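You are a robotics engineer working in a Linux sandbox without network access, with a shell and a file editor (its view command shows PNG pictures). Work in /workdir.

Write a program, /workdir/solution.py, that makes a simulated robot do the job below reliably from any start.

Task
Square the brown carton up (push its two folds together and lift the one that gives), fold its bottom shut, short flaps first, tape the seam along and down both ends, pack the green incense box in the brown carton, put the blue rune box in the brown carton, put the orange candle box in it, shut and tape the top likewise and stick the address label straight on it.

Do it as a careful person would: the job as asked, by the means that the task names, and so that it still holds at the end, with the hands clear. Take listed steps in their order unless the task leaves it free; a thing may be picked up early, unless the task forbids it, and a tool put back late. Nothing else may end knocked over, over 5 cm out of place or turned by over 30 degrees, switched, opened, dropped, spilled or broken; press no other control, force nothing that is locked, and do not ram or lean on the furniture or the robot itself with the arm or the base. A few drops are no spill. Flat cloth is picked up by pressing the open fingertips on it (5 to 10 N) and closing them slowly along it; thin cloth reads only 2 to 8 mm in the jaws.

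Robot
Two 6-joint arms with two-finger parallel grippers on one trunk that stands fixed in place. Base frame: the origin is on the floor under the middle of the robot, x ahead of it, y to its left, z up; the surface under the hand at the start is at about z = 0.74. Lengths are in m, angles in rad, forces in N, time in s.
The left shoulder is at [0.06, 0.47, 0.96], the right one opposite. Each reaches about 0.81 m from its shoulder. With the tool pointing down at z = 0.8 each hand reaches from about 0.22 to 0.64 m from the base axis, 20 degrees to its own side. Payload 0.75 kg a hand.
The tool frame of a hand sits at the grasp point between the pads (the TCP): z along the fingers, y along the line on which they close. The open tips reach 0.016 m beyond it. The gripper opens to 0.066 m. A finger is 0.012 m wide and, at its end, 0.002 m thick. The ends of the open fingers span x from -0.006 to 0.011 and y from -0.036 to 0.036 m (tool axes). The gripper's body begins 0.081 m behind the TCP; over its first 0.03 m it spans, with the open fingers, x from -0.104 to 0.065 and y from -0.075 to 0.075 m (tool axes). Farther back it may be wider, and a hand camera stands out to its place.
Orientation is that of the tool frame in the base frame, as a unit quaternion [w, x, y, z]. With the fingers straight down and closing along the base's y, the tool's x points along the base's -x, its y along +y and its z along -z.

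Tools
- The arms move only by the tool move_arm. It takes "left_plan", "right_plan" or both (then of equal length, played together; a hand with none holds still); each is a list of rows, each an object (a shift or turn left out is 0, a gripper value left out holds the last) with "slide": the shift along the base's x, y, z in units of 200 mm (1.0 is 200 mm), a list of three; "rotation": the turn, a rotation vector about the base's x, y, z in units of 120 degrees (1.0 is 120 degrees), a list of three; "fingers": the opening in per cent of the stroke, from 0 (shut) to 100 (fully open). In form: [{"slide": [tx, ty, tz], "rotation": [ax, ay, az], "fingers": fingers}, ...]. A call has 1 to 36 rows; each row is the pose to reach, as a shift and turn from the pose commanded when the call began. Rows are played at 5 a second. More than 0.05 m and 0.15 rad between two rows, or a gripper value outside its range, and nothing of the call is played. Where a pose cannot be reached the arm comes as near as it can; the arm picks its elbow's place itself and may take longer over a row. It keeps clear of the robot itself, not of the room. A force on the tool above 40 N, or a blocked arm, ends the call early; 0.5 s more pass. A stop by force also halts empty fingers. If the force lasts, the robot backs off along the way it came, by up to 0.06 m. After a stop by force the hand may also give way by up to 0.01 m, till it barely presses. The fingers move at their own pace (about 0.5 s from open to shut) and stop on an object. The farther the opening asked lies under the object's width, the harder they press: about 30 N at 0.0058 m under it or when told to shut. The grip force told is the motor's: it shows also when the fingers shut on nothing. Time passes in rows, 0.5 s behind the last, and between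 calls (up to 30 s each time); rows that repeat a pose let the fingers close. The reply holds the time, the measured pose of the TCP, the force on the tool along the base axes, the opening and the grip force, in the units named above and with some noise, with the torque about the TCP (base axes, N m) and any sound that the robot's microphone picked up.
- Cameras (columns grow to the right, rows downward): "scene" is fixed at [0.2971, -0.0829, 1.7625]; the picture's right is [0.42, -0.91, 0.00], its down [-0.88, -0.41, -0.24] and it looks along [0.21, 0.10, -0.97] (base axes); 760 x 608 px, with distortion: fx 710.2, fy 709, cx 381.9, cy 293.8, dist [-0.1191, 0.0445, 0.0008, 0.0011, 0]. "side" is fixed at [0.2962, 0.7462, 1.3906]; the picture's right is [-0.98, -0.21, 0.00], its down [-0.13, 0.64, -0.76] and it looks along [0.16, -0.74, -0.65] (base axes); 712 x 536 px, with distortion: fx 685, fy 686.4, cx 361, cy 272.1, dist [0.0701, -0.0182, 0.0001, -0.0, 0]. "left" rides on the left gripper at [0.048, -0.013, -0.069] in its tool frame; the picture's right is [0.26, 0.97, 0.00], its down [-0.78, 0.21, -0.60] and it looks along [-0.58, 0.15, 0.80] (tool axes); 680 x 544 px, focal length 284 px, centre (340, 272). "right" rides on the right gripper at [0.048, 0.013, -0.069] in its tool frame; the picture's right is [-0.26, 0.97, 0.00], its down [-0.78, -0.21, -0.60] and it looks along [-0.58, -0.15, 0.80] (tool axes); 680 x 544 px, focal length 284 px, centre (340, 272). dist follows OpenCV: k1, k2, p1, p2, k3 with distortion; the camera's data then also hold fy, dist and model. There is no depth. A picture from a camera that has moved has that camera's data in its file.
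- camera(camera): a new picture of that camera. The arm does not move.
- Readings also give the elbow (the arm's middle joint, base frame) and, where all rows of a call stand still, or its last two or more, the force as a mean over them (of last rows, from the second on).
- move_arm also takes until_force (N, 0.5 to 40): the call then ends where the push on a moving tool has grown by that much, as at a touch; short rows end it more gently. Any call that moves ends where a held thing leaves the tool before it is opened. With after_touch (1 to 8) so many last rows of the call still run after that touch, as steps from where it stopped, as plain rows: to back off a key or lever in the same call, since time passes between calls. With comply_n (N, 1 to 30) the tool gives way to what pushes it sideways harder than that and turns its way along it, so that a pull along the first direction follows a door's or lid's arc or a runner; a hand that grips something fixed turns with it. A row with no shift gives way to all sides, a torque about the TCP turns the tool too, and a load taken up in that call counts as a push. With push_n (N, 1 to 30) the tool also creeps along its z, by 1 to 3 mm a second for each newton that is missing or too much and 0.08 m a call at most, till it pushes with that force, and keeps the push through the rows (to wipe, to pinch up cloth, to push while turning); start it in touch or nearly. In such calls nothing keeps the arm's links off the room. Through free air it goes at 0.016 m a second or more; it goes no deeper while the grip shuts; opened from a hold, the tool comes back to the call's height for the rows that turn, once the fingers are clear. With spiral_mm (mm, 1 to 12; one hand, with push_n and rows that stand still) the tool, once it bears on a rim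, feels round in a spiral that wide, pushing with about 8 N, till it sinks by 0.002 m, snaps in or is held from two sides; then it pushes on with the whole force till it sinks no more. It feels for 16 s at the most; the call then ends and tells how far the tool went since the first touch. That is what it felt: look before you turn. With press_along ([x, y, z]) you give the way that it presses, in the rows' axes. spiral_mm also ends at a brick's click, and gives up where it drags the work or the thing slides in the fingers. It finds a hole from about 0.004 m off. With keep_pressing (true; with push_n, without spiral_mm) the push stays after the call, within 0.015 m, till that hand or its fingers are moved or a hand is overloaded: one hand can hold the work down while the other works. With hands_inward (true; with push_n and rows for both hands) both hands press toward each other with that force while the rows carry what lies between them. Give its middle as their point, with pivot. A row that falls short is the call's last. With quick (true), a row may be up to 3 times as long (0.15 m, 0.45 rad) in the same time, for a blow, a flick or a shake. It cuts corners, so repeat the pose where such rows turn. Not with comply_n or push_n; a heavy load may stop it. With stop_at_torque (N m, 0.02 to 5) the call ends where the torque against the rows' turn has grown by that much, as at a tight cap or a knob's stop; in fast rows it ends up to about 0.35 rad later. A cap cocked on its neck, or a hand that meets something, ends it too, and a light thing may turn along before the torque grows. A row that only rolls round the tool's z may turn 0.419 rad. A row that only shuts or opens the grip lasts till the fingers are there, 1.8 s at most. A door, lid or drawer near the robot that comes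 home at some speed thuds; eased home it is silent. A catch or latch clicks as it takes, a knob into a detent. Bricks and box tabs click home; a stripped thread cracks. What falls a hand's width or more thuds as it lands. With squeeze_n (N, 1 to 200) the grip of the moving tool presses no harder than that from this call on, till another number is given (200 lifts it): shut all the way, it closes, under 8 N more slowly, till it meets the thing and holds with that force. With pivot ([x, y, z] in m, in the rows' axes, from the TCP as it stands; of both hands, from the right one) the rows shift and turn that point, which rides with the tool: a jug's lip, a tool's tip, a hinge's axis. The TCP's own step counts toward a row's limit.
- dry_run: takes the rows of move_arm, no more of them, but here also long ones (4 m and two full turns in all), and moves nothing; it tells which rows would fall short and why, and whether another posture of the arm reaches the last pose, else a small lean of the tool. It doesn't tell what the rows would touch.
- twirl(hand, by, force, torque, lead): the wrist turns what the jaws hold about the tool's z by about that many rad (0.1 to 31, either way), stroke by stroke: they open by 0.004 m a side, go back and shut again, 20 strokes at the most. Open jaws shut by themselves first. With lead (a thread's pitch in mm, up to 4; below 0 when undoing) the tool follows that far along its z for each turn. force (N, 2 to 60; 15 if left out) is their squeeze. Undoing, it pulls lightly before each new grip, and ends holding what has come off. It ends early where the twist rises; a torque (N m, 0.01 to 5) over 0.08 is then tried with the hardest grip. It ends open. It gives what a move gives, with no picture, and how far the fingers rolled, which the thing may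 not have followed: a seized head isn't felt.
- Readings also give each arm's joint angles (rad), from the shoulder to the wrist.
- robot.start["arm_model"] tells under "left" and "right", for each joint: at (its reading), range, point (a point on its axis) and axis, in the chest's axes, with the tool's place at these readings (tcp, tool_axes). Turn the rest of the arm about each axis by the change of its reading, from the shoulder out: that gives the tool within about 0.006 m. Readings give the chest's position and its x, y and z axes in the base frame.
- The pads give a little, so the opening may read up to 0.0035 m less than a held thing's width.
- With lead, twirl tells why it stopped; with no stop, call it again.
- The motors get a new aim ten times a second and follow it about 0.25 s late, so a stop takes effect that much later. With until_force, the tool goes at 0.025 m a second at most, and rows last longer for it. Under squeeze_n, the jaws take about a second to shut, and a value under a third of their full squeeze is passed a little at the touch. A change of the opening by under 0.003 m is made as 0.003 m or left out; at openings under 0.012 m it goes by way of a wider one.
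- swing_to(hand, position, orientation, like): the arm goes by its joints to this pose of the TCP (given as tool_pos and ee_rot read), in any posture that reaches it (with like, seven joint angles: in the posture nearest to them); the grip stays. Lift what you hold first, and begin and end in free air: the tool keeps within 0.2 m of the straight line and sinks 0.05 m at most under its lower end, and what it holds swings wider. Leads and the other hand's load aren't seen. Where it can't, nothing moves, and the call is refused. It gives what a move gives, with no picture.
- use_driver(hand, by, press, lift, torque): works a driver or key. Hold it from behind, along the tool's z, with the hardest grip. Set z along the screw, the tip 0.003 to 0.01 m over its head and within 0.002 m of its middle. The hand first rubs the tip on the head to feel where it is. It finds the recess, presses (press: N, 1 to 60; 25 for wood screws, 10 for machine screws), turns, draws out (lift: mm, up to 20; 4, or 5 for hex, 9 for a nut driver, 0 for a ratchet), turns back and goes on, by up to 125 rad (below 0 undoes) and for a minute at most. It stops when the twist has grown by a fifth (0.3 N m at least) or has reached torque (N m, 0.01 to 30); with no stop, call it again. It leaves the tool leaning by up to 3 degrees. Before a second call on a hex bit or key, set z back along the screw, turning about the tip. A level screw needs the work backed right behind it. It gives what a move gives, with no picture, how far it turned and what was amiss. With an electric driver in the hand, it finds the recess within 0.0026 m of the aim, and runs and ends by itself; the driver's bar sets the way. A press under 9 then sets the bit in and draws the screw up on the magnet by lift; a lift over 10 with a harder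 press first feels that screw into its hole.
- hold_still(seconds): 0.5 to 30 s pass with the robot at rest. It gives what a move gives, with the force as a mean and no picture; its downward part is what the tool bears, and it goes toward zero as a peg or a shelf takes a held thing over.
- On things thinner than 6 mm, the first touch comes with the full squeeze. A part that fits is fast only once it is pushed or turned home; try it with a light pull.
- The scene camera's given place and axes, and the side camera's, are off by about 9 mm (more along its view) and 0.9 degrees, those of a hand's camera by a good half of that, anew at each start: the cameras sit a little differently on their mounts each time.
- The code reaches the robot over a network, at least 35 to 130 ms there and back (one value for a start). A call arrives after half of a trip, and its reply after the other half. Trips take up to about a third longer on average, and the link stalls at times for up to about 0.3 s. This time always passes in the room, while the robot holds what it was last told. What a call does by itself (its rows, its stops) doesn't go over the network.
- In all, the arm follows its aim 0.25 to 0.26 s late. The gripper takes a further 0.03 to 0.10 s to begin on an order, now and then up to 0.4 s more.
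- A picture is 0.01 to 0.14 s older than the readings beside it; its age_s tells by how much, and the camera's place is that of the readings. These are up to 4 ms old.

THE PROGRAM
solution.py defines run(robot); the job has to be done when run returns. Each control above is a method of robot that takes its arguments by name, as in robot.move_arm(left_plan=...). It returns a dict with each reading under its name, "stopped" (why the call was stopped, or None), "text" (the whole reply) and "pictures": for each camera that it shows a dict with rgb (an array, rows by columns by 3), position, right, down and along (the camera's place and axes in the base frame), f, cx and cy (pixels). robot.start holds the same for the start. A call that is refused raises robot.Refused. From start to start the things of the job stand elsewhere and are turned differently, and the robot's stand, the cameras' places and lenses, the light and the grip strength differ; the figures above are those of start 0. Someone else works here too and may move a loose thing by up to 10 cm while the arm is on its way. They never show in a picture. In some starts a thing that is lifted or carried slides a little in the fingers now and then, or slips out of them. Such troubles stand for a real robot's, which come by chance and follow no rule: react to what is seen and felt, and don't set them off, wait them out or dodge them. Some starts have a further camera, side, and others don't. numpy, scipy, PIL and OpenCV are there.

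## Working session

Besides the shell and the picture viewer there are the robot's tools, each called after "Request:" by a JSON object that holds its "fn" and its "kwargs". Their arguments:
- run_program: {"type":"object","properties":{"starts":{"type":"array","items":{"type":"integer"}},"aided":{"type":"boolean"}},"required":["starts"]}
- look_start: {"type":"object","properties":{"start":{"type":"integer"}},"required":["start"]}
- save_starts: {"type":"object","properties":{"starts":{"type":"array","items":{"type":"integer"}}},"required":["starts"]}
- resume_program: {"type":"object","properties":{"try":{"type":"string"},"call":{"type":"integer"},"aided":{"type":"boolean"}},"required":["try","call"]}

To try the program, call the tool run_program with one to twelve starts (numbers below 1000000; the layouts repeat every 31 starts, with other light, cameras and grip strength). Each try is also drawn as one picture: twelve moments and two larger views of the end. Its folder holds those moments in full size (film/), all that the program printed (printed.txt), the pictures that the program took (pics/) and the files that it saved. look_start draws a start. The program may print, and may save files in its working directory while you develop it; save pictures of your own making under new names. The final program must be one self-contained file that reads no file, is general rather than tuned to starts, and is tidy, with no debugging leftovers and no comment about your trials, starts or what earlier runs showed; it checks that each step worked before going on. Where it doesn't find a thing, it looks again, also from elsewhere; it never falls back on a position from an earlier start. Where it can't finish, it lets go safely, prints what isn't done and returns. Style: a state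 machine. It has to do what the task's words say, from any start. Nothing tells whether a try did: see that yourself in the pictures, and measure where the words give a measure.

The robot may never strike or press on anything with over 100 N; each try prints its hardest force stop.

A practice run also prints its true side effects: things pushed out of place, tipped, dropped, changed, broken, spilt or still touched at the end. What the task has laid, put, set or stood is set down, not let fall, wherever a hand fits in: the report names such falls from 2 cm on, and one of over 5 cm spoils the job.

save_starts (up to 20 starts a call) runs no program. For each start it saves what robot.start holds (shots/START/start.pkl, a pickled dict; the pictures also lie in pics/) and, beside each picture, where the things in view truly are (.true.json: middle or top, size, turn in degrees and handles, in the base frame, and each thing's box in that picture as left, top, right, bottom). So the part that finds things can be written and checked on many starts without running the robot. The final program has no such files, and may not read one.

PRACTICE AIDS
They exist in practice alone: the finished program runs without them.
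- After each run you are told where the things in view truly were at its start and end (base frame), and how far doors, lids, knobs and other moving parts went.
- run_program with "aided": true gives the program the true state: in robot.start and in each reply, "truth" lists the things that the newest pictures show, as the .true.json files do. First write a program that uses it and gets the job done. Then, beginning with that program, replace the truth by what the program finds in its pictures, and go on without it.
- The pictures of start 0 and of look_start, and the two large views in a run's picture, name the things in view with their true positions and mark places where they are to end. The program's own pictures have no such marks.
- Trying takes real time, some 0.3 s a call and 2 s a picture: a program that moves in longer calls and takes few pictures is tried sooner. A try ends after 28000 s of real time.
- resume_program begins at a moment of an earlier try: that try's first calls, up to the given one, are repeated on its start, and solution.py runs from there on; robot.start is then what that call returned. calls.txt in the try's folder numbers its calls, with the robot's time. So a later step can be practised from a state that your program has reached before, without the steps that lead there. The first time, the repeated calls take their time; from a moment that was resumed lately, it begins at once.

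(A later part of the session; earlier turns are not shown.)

```bash
cd /workdir; cat p/d_motion.py p/e_plan.py
```

```text
# ------------------------------------------------------------------ motion

class Arm(Limb):
    """One soft arm: where it is, where it is meant to be, and the command that takes it there."""

    def __init__(self, hand, side):
        super().__init__(side)
        self.hand, self.told = hand, Limb(side)                                         # as the robot believes it to be
        self.offsets = Guess(np.zeros(6), np.radians([0.8, 0.5, 0.5, 2.5, 1.6, 2.2]))   # true angles less readings
        self.camera = Camera(hand, self)
        self.read = self.goal = self.asked = self.sent = None
        self.rub = np.zeros(6)          # the side on which each joint's friction bears
        self.trim = np.zeros(6)         # what feedback has added to the command
        self.force = np.zeros(3)        # with which it is pushing
        self.width = 0.0
        self.thing = self.grasp = self.held = self.load = None
        self.carry(None)

    def carry(self, thing, grasp=Pose()):
        """Note what the hand holds, if anything, and that thing's pose in the tool frame."""
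        self.thing, self.grasp = thing, grasp
        self.held = thing and np.vstack([part.placed(grasp).balls() for part in thing.parts])
        self.load = (thing.weight * Z, grasp @ thing.balance) if thing else (np.zeros(3), TIP)

    def take(self, reply):
        q = np.delete(np.array(reply[self.hand + "_joint angles"], float), 2)
        tool, J = self.told.jacobian(q)
        self.read = q + np.linalg.pinv(J[:3], 0.05) @ (np.array(reply[self.hand + "_tool_pos"]) - tool.p)
        self.width = reply[self.hand + "_gripper_width"]

    def restart(self, reply):
        """The robot has put its command where the arm stands."""
        self.sent = Pose(reply[self.hand + "_tool_pos"], from_quat(reply[self.hand + "_ee_rot"]))
        self.goal, self.asked, self.rub, self.trim, self.force = self.q, self.read, np.zeros(6), np.zeros(6), np.zeros(3)

    @property
    def q(self):
        return self.read + self.offsets.value

    @property
    def pose(self):
        return self.fk(self.q)

    @property
    def aim(self):
        return self.fk(self.goal)

    def balls(self, postures=None, opening=None):
        postures = self.q[None] if postures is None else postures
        return self.cover(postures, self.width if opening is None else opening, self.held)

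    def command(self, q, step=None):
        """The posture to ask for so that the arm goes to posture q, bearing its load and pushing as the step says."""
        self.rub = np.clip(self.rub + (q - self.goal) / 0.002, -1, 1)
        self.goal, self.force = q, step.force if step else np.zeros(3)
        sag, friction = self.sag_and_friction(q)
        lead = sag + friction * self.rub + self.trim
        tool, J = self.jacobian(q)
        for force, point in (self.load, (self.force, step.at if step else TIP)):
            lead = lead + J.T @ np.r_[force, np.cross(tool.R @ point, force)] / STIFFNESS
        return np.clip(q - self.offsets.value + lead, LIMITS[:, 0] + 0.003, LIMITS[:, 1] - 0.003)


class Step:
    """A pose on a tool path, with the force to push with at a point of the tool."""

    def __init__(self, pose, force=(0, 0, 0), at=TIP):
        self.pose, self.force, self.at = pose, np.array(force, float), at

    def moved(self, shift):
        return Step(self.pose.moved(shift))

    def backed(self, distance):
        return Step(self.pose.backed(distance))

    def toward(self, other, t):
        return Step(self.pose.toward(other.pose, t), self.force + (other.force - self.force) * t, other.at)

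    def rows_to(self, other, pace):
        shift, turn = self.pose.gap(other.pose)
        return math.ceil(max(1, shift / pace, turn / min(0.14, pace * 12), norm(other.force - self.force) / 2.6) - 0.05)


def touch(frame, point, axes, at=TIP, force=(0, 0, 0)):
    """The step that puts a point of the tool on a point of a frame; axes and force are given in that frame too."""
    return Step(frame @ Pose(point - axes @ at, axes), frame.R @ force, at)


def filled(steps, parts):
    """The steps after the first, each reached in its number of parts."""
    return [start.toward(end, (i + 1) / n) if i + 1 < n else end
            for start, end, n in zip(steps, steps[1:], parts) for i in range(n)]


def rows_between(arm, start, end):
    """Into how many rows a move between two postures has to be cut."""
    n = max(1, math.ceil(np.abs(end - start).max() / 0.14))
    while True:
        tool = arm.fk(np.linspace(start, end, n + 1))
        shift = np.linalg.norm(np.diff(tool.p, axis=0), axis=1).max()
        turn = np.arccos(np.clip(((tool.R[1:] * tool.R[:-1]).sum(axis=(1, 2)) - 1) / 2, -1, 1)).max()
        worst = max(shift / 0.044, turn / 0.135)
        if worst <= 1:
            return n
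        n = max(n + 1, math.ceil(n * worst))


class Body:
    """Both arms and the cameras, in true (calibrated) coordinates."""

    def __init__(self, robot):
        self.robot = robot
        self.arms = self.left, self.right = Arm("left", 1), Arm("right", -1)
        self.scene = Camera("scene")
        self.heard = []
        for arm in self.arms:
            arm.take(robot.start)
            arm.restart(robot.start)
            View(arm.camera, robot.start["pictures"][arm.hand], self.arms)

    def other(self, arm):
        return self.left if arm is self.right else self.right

    def call(self, name, **arguments):
        try:
            reply = getattr(self.robot, name)(**arguments)
        except self.robot.Refused as refusal:
            raise Trouble(f"{name} was refused: {refusal}") from None
        if "left_tool_pos" in reply:
            for arm in self.arms:
                arm.take(reply)
        if reply.get("heard"):
            self.heard.append(str(reply["heard"]))
        return reply

    def picture(self, camera):
        return View(camera, self.call("camera", camera=camera.name)["pictures"][camera.name], self.arms)

    def check(self, reply, arms):
        fault = reply["stopped"] or next((key for key in reply if "out of reach" in key), None)
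        if fault:
            for arm in arms:
                arm.restart(reply)
            raise Trouble(fault)

    def swing(self, arm, q, halvings=2):
        """Go to a posture by the joints, in shorter swings if need be; this also fixes what the command is."""
        start, asked = arm.goal, arm.command(q)
        pose = arm.told.fk(asked)
        try:
            reply = self.call("swing_to", hand=arm.hand, position=pose.p.tolist(), orientation=to_quat(pose.R),
                              like=np.insert(asked, 2, 0).tolist())
        except Trouble:
            arm.goal = start
            if not halvings:
                raise
            for posture in ((start + q) / 2, q):
                self.swing(arm, posture, halvings - 1)
        else:
            arm.asked, arm.sent = asked, pose
            self.check(reply, [arm])

    def play(self, plans, opening=None, **options):
        """Play lists of (posture, step), one for each arm, together."""
        rows = {arm: [] for arm in plans}
        for i in range(max(len(plan) for plan in plans.values())):
            asked = {arm: arm.command(*plan[min(i, len(plan) - 1)]) for arm, plan in plans.items()}
            parts = max(rows_between(arm, arm.asked, asked[arm]) for arm in plans)
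            for arm in plans:
                rows[arm] += [arm.told.fk(q) for q in np.linspace(arm.asked, asked[arm], parts + 1)[1:]]
                arm.asked = asked[arm]
        fingers = {} if opening is None else {"fingers": float(np.clip(opening / STROKE * 100, 0, 100))}
        for first in range(0, len(rows[next(iter(plans))]), 36):
            arguments = dict(options)
            for arm in plans:
                base, part = arm.sent, rows[arm][first:first + 36]
                arguments[arm.hand + "_plan"] = [{"slide": ((pose.p - base.p) / 0.2).tolist(), **fingers,
                                                  "rotation": (lg(pose.R @ base.R.T) / rad(120)).tolist()} for pose in part]
                arm.sent = part[-1]
            self.check(self.call("move_arm", **arguments), plans)

    def follow(self, paths, pace=0.025, opening=None):
        """Go straight from step to step at so many metres a row; the arms' lists are equally long and run together."""
        paths = {arm: [Step(arm.aim, arm.force)] + steps for arm, steps in paths.items()}
        parts = np.max([[a.rows_to(b, pace) for a, b in zip(steps, steps[1:])] for steps in paths.values()], axis=0)
        plans = {}
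        for arm, steps in paths.items():
            steps = filled(steps, parts)
            postures = arm.ik([step.pose for step in steps], np.sign(arm.goal[4]))
            if ease(np.vstack([arm.goal, postures])) < -0.12:
                raise Trouble(f"the {arm.hand} arm cannot follow its path")
            plans[arm] = list(zip(postures, steps))
        self.play(plans, opening)

    def pass_through(self, arm, postures, opening=None):
        """Go through postures by the joints. A straight wrist is crossed by swings, as tool paths stick there."""
        fine = [q for a, b in zip([arm.goal] + postures, postures)
                for q in a + (b - a) * ramp(0, 1, 0.13 / max(np.abs(b - a).max(), 1e-6))[:, None]]
        run, crossing = [], abs(arm.goal[4]) < STRAIGHT_WRIST * 0.9
        for q in fine:
            bent = abs(q[4]) > STRAIGHT_WRIST * 0.9
            if bent and not crossing:
                run.append((q, None))
                continue
            if run:
                self.play({arm: run}, opening)
            run, crossing = [], not bent
            if bent or (np.abs(q - arm.goal).max() > 0.45 and abs(q[4]) > 0.06):
                self.swing(arm, q)
        if run or opening is not None:
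            self.play({arm: run or [(arm.goal, None)]}, opening)

    def settle(self, *arms, within=0.0012):
        """In free air, take out what is left between aim and reading."""
        for _ in range(3):
            off = [arm for arm in arms
                   if norm(arm.pose @ TIP - arm.aim @ TIP) > within or arm.pose.gap(arm.aim)[1] > 0.012]
            if not off:
                break
            for arm in off:
                error = arm.goal - arm.q
                matters = np.abs(error) > vec(1, 1, 1.5, 2.5, 2.5, 5) * 1e-3
                turning = matters & (np.sign(error) != np.sign(arm.rub))
                arm.rub = np.where(matters, np.sign(error), arm.rub)
                arm.trim = np.clip(arm.trim + np.where(turning, 0.3, 0.9) * error * matters, -0.06, 0.06)
            self.play({arm: [(arm.goal, None)] for arm in off})

    def feel(self, steps, height, point):
        """Lower hands under their steps till a point of each bears on a level top; tells how far off that reads."""
        for depth, pace in ((0.008, 0.012), (-0.007, 0.003)):
            self.follow({arm: [step.moved(Z * (height + depth - (step.pose @ point)[2]))] for arm, step in steps.items()}, pace)
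            if depth > 0:
                self.settle(*steps)
        return {arm: (arm.pose @ point)[2] - height for arm in steps}

    def grip(self, arms, opening):
        self.play({arm: [(arm.goal, None)] * 2 for arm in arms}, opening)


# ------------------------------------------------------------------ planning

ROOMY = 0.04            # clearances count up to this


def clearance(balls, solids, touchable=(), other=None):
    """For each posture, how far the balls stay from the solids and from other balls. Fingertips may meet the touchable."""
    middles, radii = balls
    room = np.full(middles.shape[:2], ROOMY)
    for solid, first in [(solid, 0) for solid in solids] + [(solid, FINGERTIPS) for solid in touchable]:
        extent = np.abs(solid.pose.R) @ solid.half + ROOMY
        near = (np.abs(middles - solid.pose.p) < extent + radii[:, None]).all(-1)
        near[:, :first] = False
        if near.any():
            room[near] = np.minimum(room[near], solid.distance(middles[near]) - radii[np.nonzero(near)[1]])
    room = room.min(1)
    if other is not None:
        theirs = np.broadcast_to(other[0], (len(middles),) + other[0].shape[1:])
        squares = ((middles ** 2).sum(-1)[..., None] + (theirs ** 2).sum(-1)[:, None]
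                   - 2 * middles @ np.swapaxes(theirs, 1, 2))
        room = np.minimum(room, (np.sqrt(np.maximum(squares, 0)) - radii[:, None] - other[1]).min(axis=(1, 2)))
    return room


class Way:
    """A way of doing a tool path: what made it and with which option, its steps and postures, and how well it goes."""

    def __init__(self, make, option, steps, postures):
        self.make, self.option, self.steps, self.postures = make, option, steps, postures
        self.ease, self.room, self.merit = ease(postures), ROOMY, 0.0

    def anew(self):
        """Its steps for where the things are now known to be."""
        return self.make(*self.option)


def best_way(arm, make, options, room, cost=None, least=0.002, enough=0.015, bends=(1, -1)):
    """Among the tool paths make(*option), the best that the arm can follow with room(postures) to spare; else None.

    Of two that both go with ease, the one of less cost(*option) wins.
    """
    best = None
    for price, option in sorted(((cost(*option) if cost else 0, option) for option in options), key=lambda pair: pair[0]):
        if best and best.merit > 0.19 - price:
            break
        steps = make(*option)
        if any(norm(step.pose @ (-Z * HAND_LENGTH) - arm.shoulder) > UPPER_ARM + FOREARM for step in steps):
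            continue
        poses = [step.pose for step in steps[:1] + filled(steps, [3] * len(steps))]
        for bend in bends:
            way = Way(make, option, steps, arm.ik(poses, bend))
            way.merit = min(way.ease, 0.2) - price - 0.004 * np.abs(way.postures[0] - arm.goal).sum()
            if way.ease > 0 and (best is None or way.merit > best.merit):
                way.room = room(way.postures).min()
                way.merit -= 25 * max(0, enough - way.room)
                if way.room > least and (best is None or way.merit > best.merit):
                    best = way
    return best


def merit(plan, *arguments):
    """How well the way or ways that this plan gives go, up to 1; -1 if there are none."""
    try:
        ways = plan(*arguments)
    except Trouble:
        return -1.0
    ways = [ways] if isinstance(ways, Way) else ways.values()
    return min(min(way.ease / 0.15, way.room / 0.015, 1.0) for way in ways)


def best_of(options, value, cost):
    """The option whose value, which is 1 at most, less its cost is greatest; and that value."""
    best = (-np.inf, None, -1.0)
    for option in sorted(options, key=lambda option: cost(*option)):
        if best[0] > 1 - cost(*option):
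            break
        worth = value(*option)
        best = max(best, (worth - cost(*option), option, worth), key=lambda entry: entry[0])
    return best[1:]


def route(arm, goal, solids, other, opening=None, allowed=None):
    """Postures, ending at the goal, between which the joints can turn evenly without meeting anything."""
    start, random = arm.goal, np.random.default_rng(0)
    opening = max(arm.width, opening or 0)

    def room(postures):
        return clearance(arm.balls(postures, opening), solids, (), other)

    ends = np.array([start, goal])
    tight = room(ends)
    tight = np.minimum(tight * 0.7, tight - 0.002)

    def free(a, b):
        postures = np.linspace(a, b, 2 + int((np.abs(b - a) * (14, 14, 11, 5, 6, 3)).sum() * 2))
        need = (tight + 0.03 * np.abs(postures[:, None] - ends).sum(-1)).min(1)
        return (allowed is None or allowed(postures)) and (room(postures) > np.minimum(need, 0.02)).all()

    if free(start, goal):
        return [goal]
    reached = [[start], [goal]]
    for attempt in range(400):
        for end, near, far in ((0, *reached), (1, *reached[::-1])):
            wild = min(1.0, 0.15 + attempt / 120)
            via = (ends[end] + (ends[1 - end] - ends[end]) * random.uniform(0, 0.5) * random.integers(0, 2, 6)
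                   - vec(0, 0.6, 0, 0, 0, 0) * random.uniform(0.1, 1) + random.normal(0, wild, 6) * (0.3, 0.2, 0.4, 1, 0.7, 1))
            via = np.clip(via, RANGE[:, 0], RANGE[:, 1])
            if not free(ends[end], via):
                continue
            near.append(via)
            for partner in [far[0]] + sorted(far[1:], key=lambda q: np.abs(q - via).sum())[:2]:
                if free(via, partner):
                    return ([via, partner] if end == 0 else [partner, via]) + [goal]
    raise NoWay(f"no free way for the {arm.hand} arm")
```

```bash
cd /workdir; cat p/f_cell.py p/h_tape.py
```

```text
# ------------------------------------------------------------------ the workplace

REST = vec(1.1, -0.45, 2.2, 0, 1.1, 0)
STUDIES = ((-10, 30, 0), (-20, 0, 0), (-50, 0, 0), (-50, 10, 90), (-50, 30, 0), (-50, 10, -90), (-80, 35, 0), (-90, 0, 0))
SURE = 0.6              # from this agreement on a thing counts as seen


def around(*axes):
    """All combinations of these values; the first of each axis is the one liked best."""
    return list(itertools.product(*axes))


def strays(best, weights):
    """A cost for options that grows with their distance from the best one."""
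    return lambda *option: float(np.abs(np.subtract(option, best)) @ weights)


class Cell(Body):
    """The robot among its things: it finds them, keeps track of them and moves between them."""

    def __init__(self, robot):
        super().__init__(robot)
        self.carton, self.gun, self.feeder, self.leaflet = Carton(), make_gun(), make_feeder(), make_leaflet()
        self.boxes = [make_box(name) for name in BOXES]
        self.trays = [make_tray("order board", 0.19, 0.26), make_tray("tape gun board", 0.27, 0.34)]
        self.things = []                # those that stand at a known place
        self.edge = 0.2                 # of the table, towards the robot

    # -------------------------------------------------------------- getting about

    @property
    def table(self):
        return Solid((self.edge + 0.5, 0, TABLE - 0.05), (1, 3, 0.1))

    def surroundings(self, *but):
        """What must not be touched, but for the table."""
        room = [Solid((-0.12, 0, 0.73), (0.6, 1.6, 0.2)), Solid((self.edge + 0.7, 0, 1.2), (0.2, 3, 1))]
        return room + solids_of([thing for thing in self.things if thing not in but])

    def obstacles(self, *but):
        return [self.table] + self.surroundings(*but)

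    def travel(self, arm, posture, opening=None, allowed=None):
        postures = route(arm, posture, self.obstacles(), self.other(arm).balls(), opening, allowed)
        self.pass_through(arm, postures, opening)

    def rest(self, *arms):
        for arm in arms or self.arms:
            if np.abs(arm.goal - REST).max() > 0.01:
                self.travel(arm, REST)

    def room(self, arm, opening=0.0, touching=(), moving=(), other=None):
        """The clearance of postures, where fingertips may meet the table and some things, and others move along."""
        solids, touchable = self.surroundings(*touching, *moving), [self.table] + solids_of(touching)
        return lambda postures: clearance(arm.balls(postures, opening), solids, touchable, other)

    def plan(self, arm, make, options, cost=None, least=0.002, enough=0.015, bends=(1, -1), **around_it):
        way = best_way(arm, make, options, self.room(arm, **around_it), cost, least, enough, bends)
        if way is None:
            raise NoWay(f"the {arm.hand} arm has no way to do this")
        return way

    def plan_both(self, make, options, cost=None, **around_it):
        """Ways for the two arms that run together; make takes the arm first."""
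        found, other = {}, None
        for arm in self.arms:
            found[arm] = self.plan(arm, partial(make, arm), options, cost, other=other, **around_it)
            other = arm.balls(found[arm].postures, around_it.get("opening", 0.0))
        return found

    def approach(self, ways, opening):
        """Take arms to the starts of their ways."""
        for arm, way in ways.items():
            self.travel(arm, way.postures[0], opening)
        self.settle(*ways)

    def come_to(self, thing, ways, opening):
        """Approach a thing, make sure that it is still there and give each arm's steps for where exactly it is."""
        self.approach(ways, opening)
        self.confirm(thing, *(() if thing is self.carton else ways))
        return {arm: way.anew() for arm, way in ways.items()}

    def withdraw(self, arm):
        """Draw the fingers back from whatever they are at, as far as the arm can follow."""
        here, solids = Step(arm.aim), self.obstacles()
        for back, up in ((0.05, 0.04), (0.06, 0), (0.03, 0.02), (0, 0.05)):
            end = here.backed(back).moved(Z * up)
            postures = arm.ik([step.pose for step in filled([here, end], [6])], np.sign(arm.goal[4]))
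            room = clearance(arm.balls(postures), solids, (), self.other(arm).balls())
            if ease(np.vstack([arm.goal, postures])) > -0.1 and room[-1] >= min(room[0], 0.01):
                return self.follow({arm: [end]}, 0.01)

    # -------------------------------------------------------------- looking

    def glance(self, arm, target, distance, heading, lean, roll=0):
        """A picture from a hand's camera with the target just over the fingers, taken from about these angles."""
        ahead = arm.camera.mount @ (Rx(rad(20)) @ Z * distance)

        def pose(turn, tilt, farther):
            axes = aim((heading + turn) * arm.side, lean + tilt, roll * arm.side)
            return [Step(Pose(target - axes @ ahead, axes)).backed(farther)]

        solids, other = self.obstacles(), self.other(arm).balls()
        way = best_way(arm, pose, around((0, -15, 15, -30, 30), (0, 10, -10, 20, 35), (0, 0.05)),
                       lambda postures: clearance(arm.balls(postures, STROKE), solids, (), other),
                       strays((0, 0, 0), (0.004, 0.006, 2)), least=0.02, enough=0.03)
        if way is None or arm.thing:
            return []
        self.travel(arm, way.postures[0], STROKE)
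        return [self.picture(arm.camera)]

    def visit(self, arm, point, distance=0.26):
        """A picture of a place from the side of the arm's shoulder."""
        towards = point - arm.shoulder
        return self.glance(arm, point, distance, deg(math.atan2(towards[1], towards[0])) * arm.side, 10)

    def arm_for(self, thing):
        return self.left if thing.centre[1] > 0 else self.right

    def track(self, thing, views, spread=ROUGHLY, reaches=(12, 6, 3, 2)):
        """Correct a thing's pose from where it is thought to be; tells how well the pictures then agree."""
        thing.put(thing.ground, spread)
        fit([thing], views, self.things, reaches)
        return agreement(thing, views, self.things)

    def search(self, thing, views, near, reach, yaws=None, refine=None):
        """Look for a thing by its colours within reach of a point; tells how well the best find agrees."""
        yaws = ramp(0, thing.symmetry, rad(8)) if yaws is None else yaws
        finds = []
        for score, ground in candidates(thing, views[0], near, reach, yaws, solids_of(self.things, thing), self.edge):
            thing.put(ground)
            share = (refine or self.track)(thing, views)
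            finds.append((share + score, share * (score > 0.1), thing.ground, [g.value.copy() for g in thing.guesses()[1:]]))
        _, share, ground, values = max(finds, key=lambda find: find[0])
        thing.put(ground)
        for guess, value in zip(thing.guesses()[1:], values):
            guess.value = value
        return share

    def find(self, thing, view, near=(0.5, 0), reach=0.7, yaws=None):
        """Find a thing in the scene camera's view, else from the hands, and count it among the known ones."""
        found = self.search(thing, [view], near, reach, yaws) > SURE
        for x, y in around((0.5, 0.35, 0.65), (0.4, -0.45, 0.05, -0.65)):
            if not found and max(abs(x - near[0]), abs(y - near[1])) < reach + 0.2:
                views = self.visit(self.left if y > 0 else self.right, vec(x, y, TABLE), 0.36)
                found = bool(views) and self.search(thing, views, (x, y), 0.2, yaws) > SURE
        if not found:
            raise Trouble(f"the {thing.name} is not to be seen")
        if thing not in self.things:
            self.things.append(thing)

    def spot(self, thing):
        """Make sure where a thing on a tray is, from the scene camera and from a hand."""
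        view = self.picture(self.scene)
        if self.track(thing, [view], CLOSELY, (4, 2)) < SURE:
            self.rest()
            self.find(thing, self.picture(self.scene))
        if self.track(thing, self.visit(self.arm_for(thing), thing.centre), CLOSELY, (8, 4, 2)) < SURE:
            raise Trouble(f"the {thing.name} is not where it was")

    def confirm(self, thing, *arms):
        """A last look before touching a thing: follow it by millimetres, but give up if it has been moved.

        It is taken from these arms' hands, else from the scene camera and both hands.
        """
        before, cameras = thing.ground, [arm.camera for arm in arms or self.arms] + ([] if arms else [self.scene])
        share = self.track(thing, [self.picture(camera) for camera in cameras], CLOSELY, (8, 4, 2))
        if share < SURE * 0.7 or norm(thing.centre - before @ thing.ground.inv() @ thing.centre) > 0.012:
            thing.put(before)
            raise Trouble(f"the {thing.name} is not where it was")

    def orient_flat_carton(self, view):
        """Lying flat it has the same outline either way round; the slots between its flaps tell which it is."""
        carton, depths = self.carton, []
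        grounds = [carton.ground, carton.ground @ flat_pose(-WIDTH, 0, math.pi)]
        across = np.array([[(LENGTH / 2 - WIDTH + x, y, TABLE + 0.011) for y in np.r_[-0.115:-0.06:8j, 0.06:0.115:8j]]
                           for x in np.r_[-0.012:0.012:25j]])
        for ground in grounds:
            light = View.sample(view.light, view.project(ground @ across)).mean(1)
            depths.append(light.min() / np.median(light))
        carton.put(grounds[int(np.argmin(depths))])

    def survey(self):
        """Find everything, and learn from many views of it how the arms and cameras are off."""
        self.things = []
        view = self.picture(self.scene)
        self.edge = table_edge(view)
        if self.search(self.leaflet, [view], (self.edge + 0.47, 0), 0.15, np.radians(np.r_[-36:37:6])) > SURE / 2:
            self.things.append(self.leaflet)
        for thing in self.boxes + [self.feeder, self.gun]:
            self.find(thing, view)
        for tray, thing in zip(self.trays, (self.feeder, self.gun)):
            if self.search(tray, [view], thing.centre, 0.13) > SURE / 2:
                self.things.append(tray)
        self.find(self.carton, view, (0.45, 0), 0.25)
        self.orient_flat_carton(view)

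        marks, tours = [self.carton, self.feeder] + self.boxes, []
        for arm in self.arms:
            tour = [v for angles in STUDIES for v in self.glance(arm, self.carton.centre + Y * arm.side * 0.05, 0.29, *angles)]
            tour += [v for thing in marks[1:] + [self.gun] if self.arm_for(thing) is arm for v in self.visit(arm, thing.centre)]
            tours.append(tour)
            self.rest(arm)
        later = self.picture(self.scene)
        for thing in marks + [self.gun]:
            if agreement(thing, [later], self.things) < agreement(thing, [view], self.things) - 0.25:
                raise Trouble(f"the {thing.name} has been moved")
        self.calibrate([view], tours, marks)

    def calibrate(self, views, tours, marks):
        for tour in tours:
            for count, reaches in ((1, (45, 30, 18, 10, 6)), (2, (15, 8)), (4, (15, 8, 5)), (len(tour), (12, 6))):
                fit(marks, views + tour[:count], self.things, reaches, calibrate=True)
            views = views + tour
        fit([thing for thing in self.things if thing not in marks], views, self.things, (30, 15, 6))
        fit(self.things, views, self.things, (8, 4, 2.5, 2), calibrate=True)
        self.edge = table_edge(views[0])
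        if min(np.median([agreement(self.carton, [view], self.things) for view in tour]) for tour in tours) < SURE:
            for guess in {guess for view in views for guess in view.guesses()}:
                guess.value[:] = 0
            raise Trouble("the hands' pictures do not fit together")

    # -------------------------------------------------------------- the carton

    def scan(self, views, index, values, parts):
        """Set one of the carton's angles to the value at which the edges of these parts show best."""
        form = self.carton.form

        def score(value):
            form.value[index] = value
            return showing(self.carton, views, self.things, parts) - 2 * abs(value - form.expected[index]) / form.spread[index]

        form.value[index] = max(values, key=score)

    def read_carton(self, carton, views):
        """Fit the carton's pose and those of its angles that are in doubt."""
        form = carton.form
        form.value = form.expected.copy()
        self.track(carton, views, ROUGHLY, (24, 14, 8))
        for index in np.flatnonzero(form.spread > 5):
            values = np.arange(-96, 131, 4.0) if index else np.arange(2, 111, 4.0)
            values = values[np.abs(values - form.expected[index]) <= 3 * form.spread[index]]
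            self.scan(views, index, values, [3 + index] if index else None)
        return self.track(carton, views, ROUGHLY, (8, 5, 3, 2))

    def look_round(self):
        """Pictures of the carton from above and from both sides."""
        views = [view for arm in self.arms for view in self.glance(arm, self.carton.middle.p + Z * 0.03, 0.38, -75, 38)]
        return [self.picture(self.scene)] + views

    def locate(self, views, **angles):
        """Find the carton in pictures, of its angles these being in doubt; tells how well the pictures then agree."""
        carton, before = self.carton, self.carton.ground
        carton.expect(**angles)
        share = self.read_carton(carton, views)
        if share < 0.72:
            kept = carton.ground, carton.form.value.copy()
            carton.form.value = carton.form.expected.copy()
            carton.put(before)
            found = self.search(carton, views, carton.centre, 0.16, before.yaw + np.radians(np.r_[-80:81:8]), self.read_carton)
            if found < share:
                carton.put(kept[0])
                carton.form.value = kept[1]
            share = max(share, found)
        carton.expect()
        return share

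    def watch(self, **angles):
        """Look at the carton after working on it."""
        views = self.look_round()
        if self.locate(views, **angles) < SURE:
            raise Trouble("the carton is not as expected")
        return views


# ------------------------------------------------------------------ taping

ON_WALL, ON_TOP, DOWN_THE_END = HALF_LENGTH + ROLLER, BOARD - 0.0005 + ROLLER, -0.058
TAPE_SHOWS = 0.18                                       # by so much tape is stronger in colour than card
SLIPPING = (0.008, 0.003, 0.008, 0.025, 0.07, 0.025)    # spreads of a thing's pose between the fingers


def gun_grip(lean):
    """The tool in the gun's frame, holding the handle as near to the roll as leaves that free to turn."""
    return touch(Pose(), vec(-0.1865 + 0.0009 * lean, 0.032, -0.0245 + 0.0001 * abs(lean)), aim(0, lean, 180)).pose


def taping(top, grasp, low):
    """The gun hand's steps, in stages: up the right end, along the seam, down the left end at a low slope, and the cut."""
    def at(x, z, slope=92, ahead=0.0, down=0.0):
        gun = top @ Pose((x, 0, z), Rx(rad(-90)) @ Rz(rad(180 - slope)))
        return Step(gun @ grasp.inv(), top.R @ vec(ahead, 0, -down), grasp.p)

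    return {"poise": [at(-ON_WALL - 0.025, 0.025)], "lower": [at(-ON_WALL - 0.02, DOWN_THE_END)],
            "climb": [at(-ON_WALL, DOWN_THE_END), at(-ON_WALL, DOWN_THE_END, 92, 4.5), at(-ON_WALL, 0, 92, 4.5)],
            "land": [at(-ON_WALL, 0.008, 92, 1.5), at(-ON_WALL, 0.022), at(-0.119, 0.028), at(-0.106, 0.028),
                     at(-0.103, ON_TOP), at(-0.103, ON_TOP, 92, 0, 8)],
            "begin": [at(-0.098, ON_TOP, 92, 0, 10), at(0, ON_TOP, 92, 0, 10)],
            "go on": [at(0.054, ON_TOP, 53 + low / 2, 0, 9), at(0.108, ON_TOP, low + 15, 0, 8), at(0.118, ON_TOP, low + 10, 0, 2),
                      at(0.132, 0.014, low + 4), at(0.139, 0.002, low), at(0.136, -0.006, low)],
            "descend": [at(ON_WALL, -0.006, low), at(ON_WALL, -0.006, low, -5), at(ON_WALL, DOWN_THE_END, low, -5)],
            "cut": [at(ON_WALL, DOWN_THE_END, 68, -4), at(ON_WALL + 0.04, DOWN_THE_END, 68), at(ON_WALL + 0.045, 0.05, 70)]}


def holding_shut(top, lean):
    """The other hand's steps: its open fingers press both long flaps down, one on either side of the seam."""
    def at(x, z, force=0.0):
        return touch(top, vec(x, 0, z), aim(180, lean), REAR_CORNER, -Z * force)

    return [at(0.05, 0.075), at(0.05, 0.05), at(0.05, 0.003, 15), at(0.06, 0.04), at(0.1, 0.05)]


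def bracing(top, heading, lean):
    """Then it steadies the carton from the far flap, beside the tape."""
    def at(z, force=0.0):
        return touch(top, vec(-0.03, -0.058, z), aim(heading, lean), REAR_CORNER, -Z * force)

    return [at(0.035), at(0.003), at(0.003, 15), at(0.003), at(0.04)]


class TapeWork(CartonWork):
    """Fetching the tape gun, taping the seam with it and putting it back."""

    def __init__(self, robot):
        super().__init__(robot)
        self.gun_home = None

    def regrasp(self, arm, views, pivots=(0,)):
        """Learn from pictures how the thing in a hand lies, pivoted between the pads by about one of these angles."""
        held, pin = Thing(arm.thing.name, arm.thing.parts, arm.grasp), Pose((0.003, 0, -0.024))

        def score(pivot):
            held.put(arm.pose @ pin @ Pose(R=Ry(rad(pivot))) @ pin.inv(), SLIPPING)
            return showing(held, views, self.things)

        score(max(pivots, key=score))
        fit([held], views, self.things, (12, 8, 4, 2))
        share = agreement(held, views, self.things)
        if share > SURE * 0.8:
            arm.carry(arm.thing, arm.pose.inv() @ held.pose)
        return share > SURE * 0.8

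    def take(self, arm, thing, grasp, least):
        """Close a hand on a thing that it has been put around."""
        self.grip([arm], 0)
        if arm.width < least:
            raise Trouble(f"the {arm.hand} hand has missed the {thing.name}")
        arm.carry(thing, grasp)
        self.things.remove(thing)

    def release(self, arm, opening):
        arm.carry(None)
        self.grip([arm], opening)

    # -------------------------------------------------------------- the gun

    def leverage(self, postures):
        """The torque (N m) with which the gun's weight would twist it between the fingers in these postures."""
        R = self.right.fk(postures).R
        return np.abs((np.cross(R @ self.right.load[1], Z) * R[..., 1]).sum(-1)) * self.gun.weight

    def carry_gun(self, posture):
        most = max(0.22, self.leverage(np.array([self.right.goal, posture])).max() + 0.015)
        try:
            self.travel(self.right, posture, allowed=lambda postures: self.leverage(postures).max() < most)
        except NoWay:
            self.travel(self.right, posture)

    def tipping(self, home, grasp, twist, towards, tilt):
        """Steps from over the lying gun to the lifted one. It is rolled onto its edge first, so that it hangs in line.

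        Where the wrist cannot turn far enough, it is twisted a little about the grip.
        """
        home = home @ flat_pose(*grasp.inv().p[:2], rad(twist)) @ Pose(-grasp.inv().p * (1, 1, 0))
        corners, side = np.vstack([part.corners() for part in self.gun.parts]), Rz(rad(towards)) @ X
        pivot, steps = corners[np.argmax(corners @ (side - Z))], []
        for angle in np.linspace(0, rad(tilt), 6):
            gun = Pose(pivot, rv(np.cross(Z, side) * angle)) @ Pose(-pivot)
            gun = gun.moved(Z * (corners[:, 2].min() - (gun @ corners)[:, 2].min()))
            steps.append(Step(home @ gun @ grasp.inv()))
        back = unit((self.right.shoulder - steps[-1].pose.p) * (1, 1, 0))
        return ([steps[0].moved(home.R @ vec(-0.005, 0, 0.055))] + steps
                + [steps[-1].moved(Z * 0.04 + back * 0.01), steps[-1].moved(Z * 0.1 + back * 0.03)])

    def gun_way(self, home, grasps):
        """The best way to take the gun from a pose, or lay it there, with one of these grasps."""
        arm, gun = self.right, self.gun
        solids, touchable = self.surroundings(gun, self.carton, *self.trays), [self.table] + solids_of(self.trays)
        held = np.vstack([part.placed(grasps[0]).balls() for part in gun.parts])

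        def room(postures):
            return np.minimum(clearance(arm.cover(postures, 0.04), solids, touchable),
                              clearance(arm.cover(postures, 0.02, held), solids) + 0.005)

        def cost(k, twist, towards, tilt):
            return 0.03 * k + 0.005 * abs(twist) + 0.002 * abs(abs(towards) - 92) + 0.007 * abs(tilt - 60) + 0.03 * (towards > 0)

        options = around(range(len(grasps)), (0, 8, -8, 15, -15), (-92, -105, -80, 92, 105, 80), (60, 52, 45))
        way = best_way(arm, lambda k, *rest: self.tipping(home, grasps[k], *rest), options, room, cost)
        if way is None:
            raise Trouble("the tape gun is out of reach")
        return way

    def fetching(self):
        """The best way to take the gun from where it lies, and the grasp that it gives."""
        grasps = [gun_grip(lean).inv() for lean in (-5, -15, 5)]
        way = self.gun_way(self.gun.pose, grasps)
        return way, grasps[way.option[0]]

    def take_gun(self):
        arm, gun = self.right, self.gun
        self.spot(gun)
        way, grasp = self.fetching()
        self.approach({arm: way}, 0.04)
        self.confirm(gun, arm)
        steps = self.tipping(gun.pose, grasp, *way.option[1:])
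        self.follow({arm: [steps[1].toward(steps[0], 0.25)]}, 0.015)
        self.settle(arm)
        self.follow({arm: [steps[1].moved(-Z * 0.001)]}, 0.004)
        self.gun_home = gun.pose
        self.take(arm, gun, grasp, 0.012)
        arm.load = (Z * 4, grasp @ vec(-0.175, 0.04, 0))
        self.follow({arm: steps[2:-2]}, 0.01)
        arm.carry(gun, grasp)
        self.follow({arm: steps[-2:]}, 0.012)

    def put_gun_back(self):
        arm, gun = self.right, self.gun
        way = self.gun_way(self.gun_home, [arm.grasp])
        self.carry_gun(way.postures[-1])
        self.follow({arm: [way.steps[-2], way.steps[-3].moved(Z * 0.012)]}, 0.02)
        self.settle(arm)
        self.follow({arm: way.steps[-3:-2]}, 0.004)
        arm.load = (Z * 4, arm.grasp @ vec(-0.175, 0.04, 0))
        self.follow({arm: way.steps[-4:0:-1]}, 0.01)
        laid = arm.aim @ arm.grasp
        gun.put(flat_pose(*laid.p[:2], laid.yaw))
        self.release(arm, 0.04)
        self.follow({arm: way.steps[:1]})
        self.things.append(gun)
        self.rest(arm)

    # -------------------------------------------------------------- the seam

    def taping_ways(self, grasp):
        """Ways for the gun hand, and for the other one holding and bracing."""
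        left, right, carton = self.left, self.right, self.carton
        if abs(wrap(carton.ground.yaw - rad(150))) > rad(25):
            raise Trouble("the carton is turned the wrong way for taping")
        held, right.held = right.held, None
        try:
            tape = self.plan(right, lambda low: sum(taping(carton.top, grasp, low).values(), []), around((25, 32, 40)),
                             strays(25, [0.005]), moving=[carton])
        finally:
            right.held = held
        hold = self.plan(left, lambda lean: holding_shut(carton.top, lean), around((50, 58, 42)), strays(50, [0.004]),
                         moving=[carton], opening=STROKE)
        brace = self.plan(left, lambda *option: bracing(carton.top, *option), around((135, 150, 120), (58, 50, 66)),
                          strays((135, 58), (0.003, 0.004)), moving=[carton])
        return {"tape": tape, "hold": hold, "brace": brace}

    def taping_place(self):
        def place(ahead, aside, turn):
            return flat_pose(max(0.435, self.edge + 0.08) + ahead, aside, rad(150 + turn))

        return self.place_for(partial(self.taping_ways, self.fetching()[1]),
                              around((0, 0.025, -0.02), (-0.06, -0.03, -0.09, 0, 0.03), (0, 8, -8, -16)), place,
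                              strays((0, -0.06, 0), (3, 2, 0.008)))

    def poise_gun(self):
        """Hang the gun beside the seam's end. It pivots between the pads as it is carried, so look how it hangs."""
        left, right = self.left, self.right
        for pivots in (np.r_[-30:31:3], np.r_[-6:7:3], (0,)):
            self.carry_gun(self.taping_ways(right.grasp)["tape"].postures[0])
            self.settle(right)
            before, roll = right.grasp, right.pose @ right.grasp @ self.gun.parts[1].pose.p
            views = self.glance(left, roll, 0.27, deg(self.carton.ground.yaw) - 215, 55) + [self.picture(self.scene)]
            if not self.regrasp(right, views, pivots):
                raise Trouble("the tape gun is not to be made out in the hand")
            if before.gap(right.grasp)[0] < 0.008:
                break

    def tape(self):
        left, right, carton = self.left, self.right, self.carton
        self.poise_gun()
        tape, hold, brace = self.taping_ways(right.grasp).values()
        holds = self.come_to(carton, {left: hold}, STROKE)[left]
        stages, braces = taping(carton.top, right.grasp, *tape.option), brace.anew()
        self.follow({left: holds[1:3]}, 0.006)
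        carton.expect(**{name: (90, 0) for name in carton.FLAPS})
        self.follow({right: stages["poise"] + stages["lower"]}, 0.015)
        self.settle(right)
        for name in ("climb", "land"):
            self.follow({right: stages[name]}, 0.007)
        level = np.clip((right.pose @ right.grasp.p - right.aim @ right.grasp.p)[2], -0.006, 0.01)
        stages = taping(carton.top.moved(Z * level), right.grasp, *tape.option)
        self.follow({right: stages["begin"]}, 0.007)
        self.follow({left: holds[3:]}, opening=0)
        self.travel(left, brace.postures[0], 0)
        self.follow({left: braces[1:3]}, 0.008)
        for name in ("go on", "descend", "cut"):
            self.follow({right: stages[name]}, 0.007)
        self.follow({left: braces[3:]}, 0.01)

    def tape_shows(self, views):
        """For points along the seam and down both ends: how much stronger than the card's their colour is (nan: unseen)."""
        top, solids = self.carton.top, solids_of(self.things)
        places = [(x, BOARD, Z) for x in np.linspace(-0.1, 0.1, 17)]
        places += [(end * HALF_LENGTH, z, end * X) for end in (1, -1) for z in (-0.01, -0.022, -0.034)]
        points = top @ np.array([[(x, y, z) for y in (-0.007, 0.007, -0.062, 0.062)] for x, z, _ in places])
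        normals, votes = np.array([top.R @ normal for *_, normal in places]), []
        for view in views:
            rays = (points - view.pose.p).reshape(-1, 3)
            depth = np.min([solid.hit(view.pose.p, unit(rays))[0] for solid in solids], axis=0)
            seen = view.shows(points) & (depth > np.linalg.norm(rays, axis=1) - 0.012).reshape(-1, 4)
            strength = View.sample(view.strength, view.project(points))
            card = np.median(strength[:, 2:][seen[:, 2:]]) if seen[:, 2:].any() else np.nan
            seen = seen[:, :2].all(1) & ((unit(view.pose.p - points[:, 0]) * normals).sum(1) > 0.25)
            votes.append(np.where(seen, strength[:, :2].min(1) - card, np.nan))
        return np.fmax.reduce(votes)

    def seam_is_taped(self):
        """Look whether tape covers the whole seam and runs down both ends, and how the long flaps stand."""
        carton = self.carton
        views = self.look_round()
        views += self.glance(self.right, carton.top @ (-X * HALF_LENGTH), 0.24, 45 - deg(carton.ground.yaw), 38)
        share = self.locate(views, **{name: (90, 0) for name in carton.FLAPS})
        strength = self.tape_shows(views)
        if share < SURE or (strength > TAPE_SHOWS).mean() < 0.3:
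            if self.locate(views, near=(60, 20), far=(60, 20)) < SURE:
                raise Trouble("the carton is not as expected")
            return False
        return not (strength < TAPE_SHOWS).any()
```

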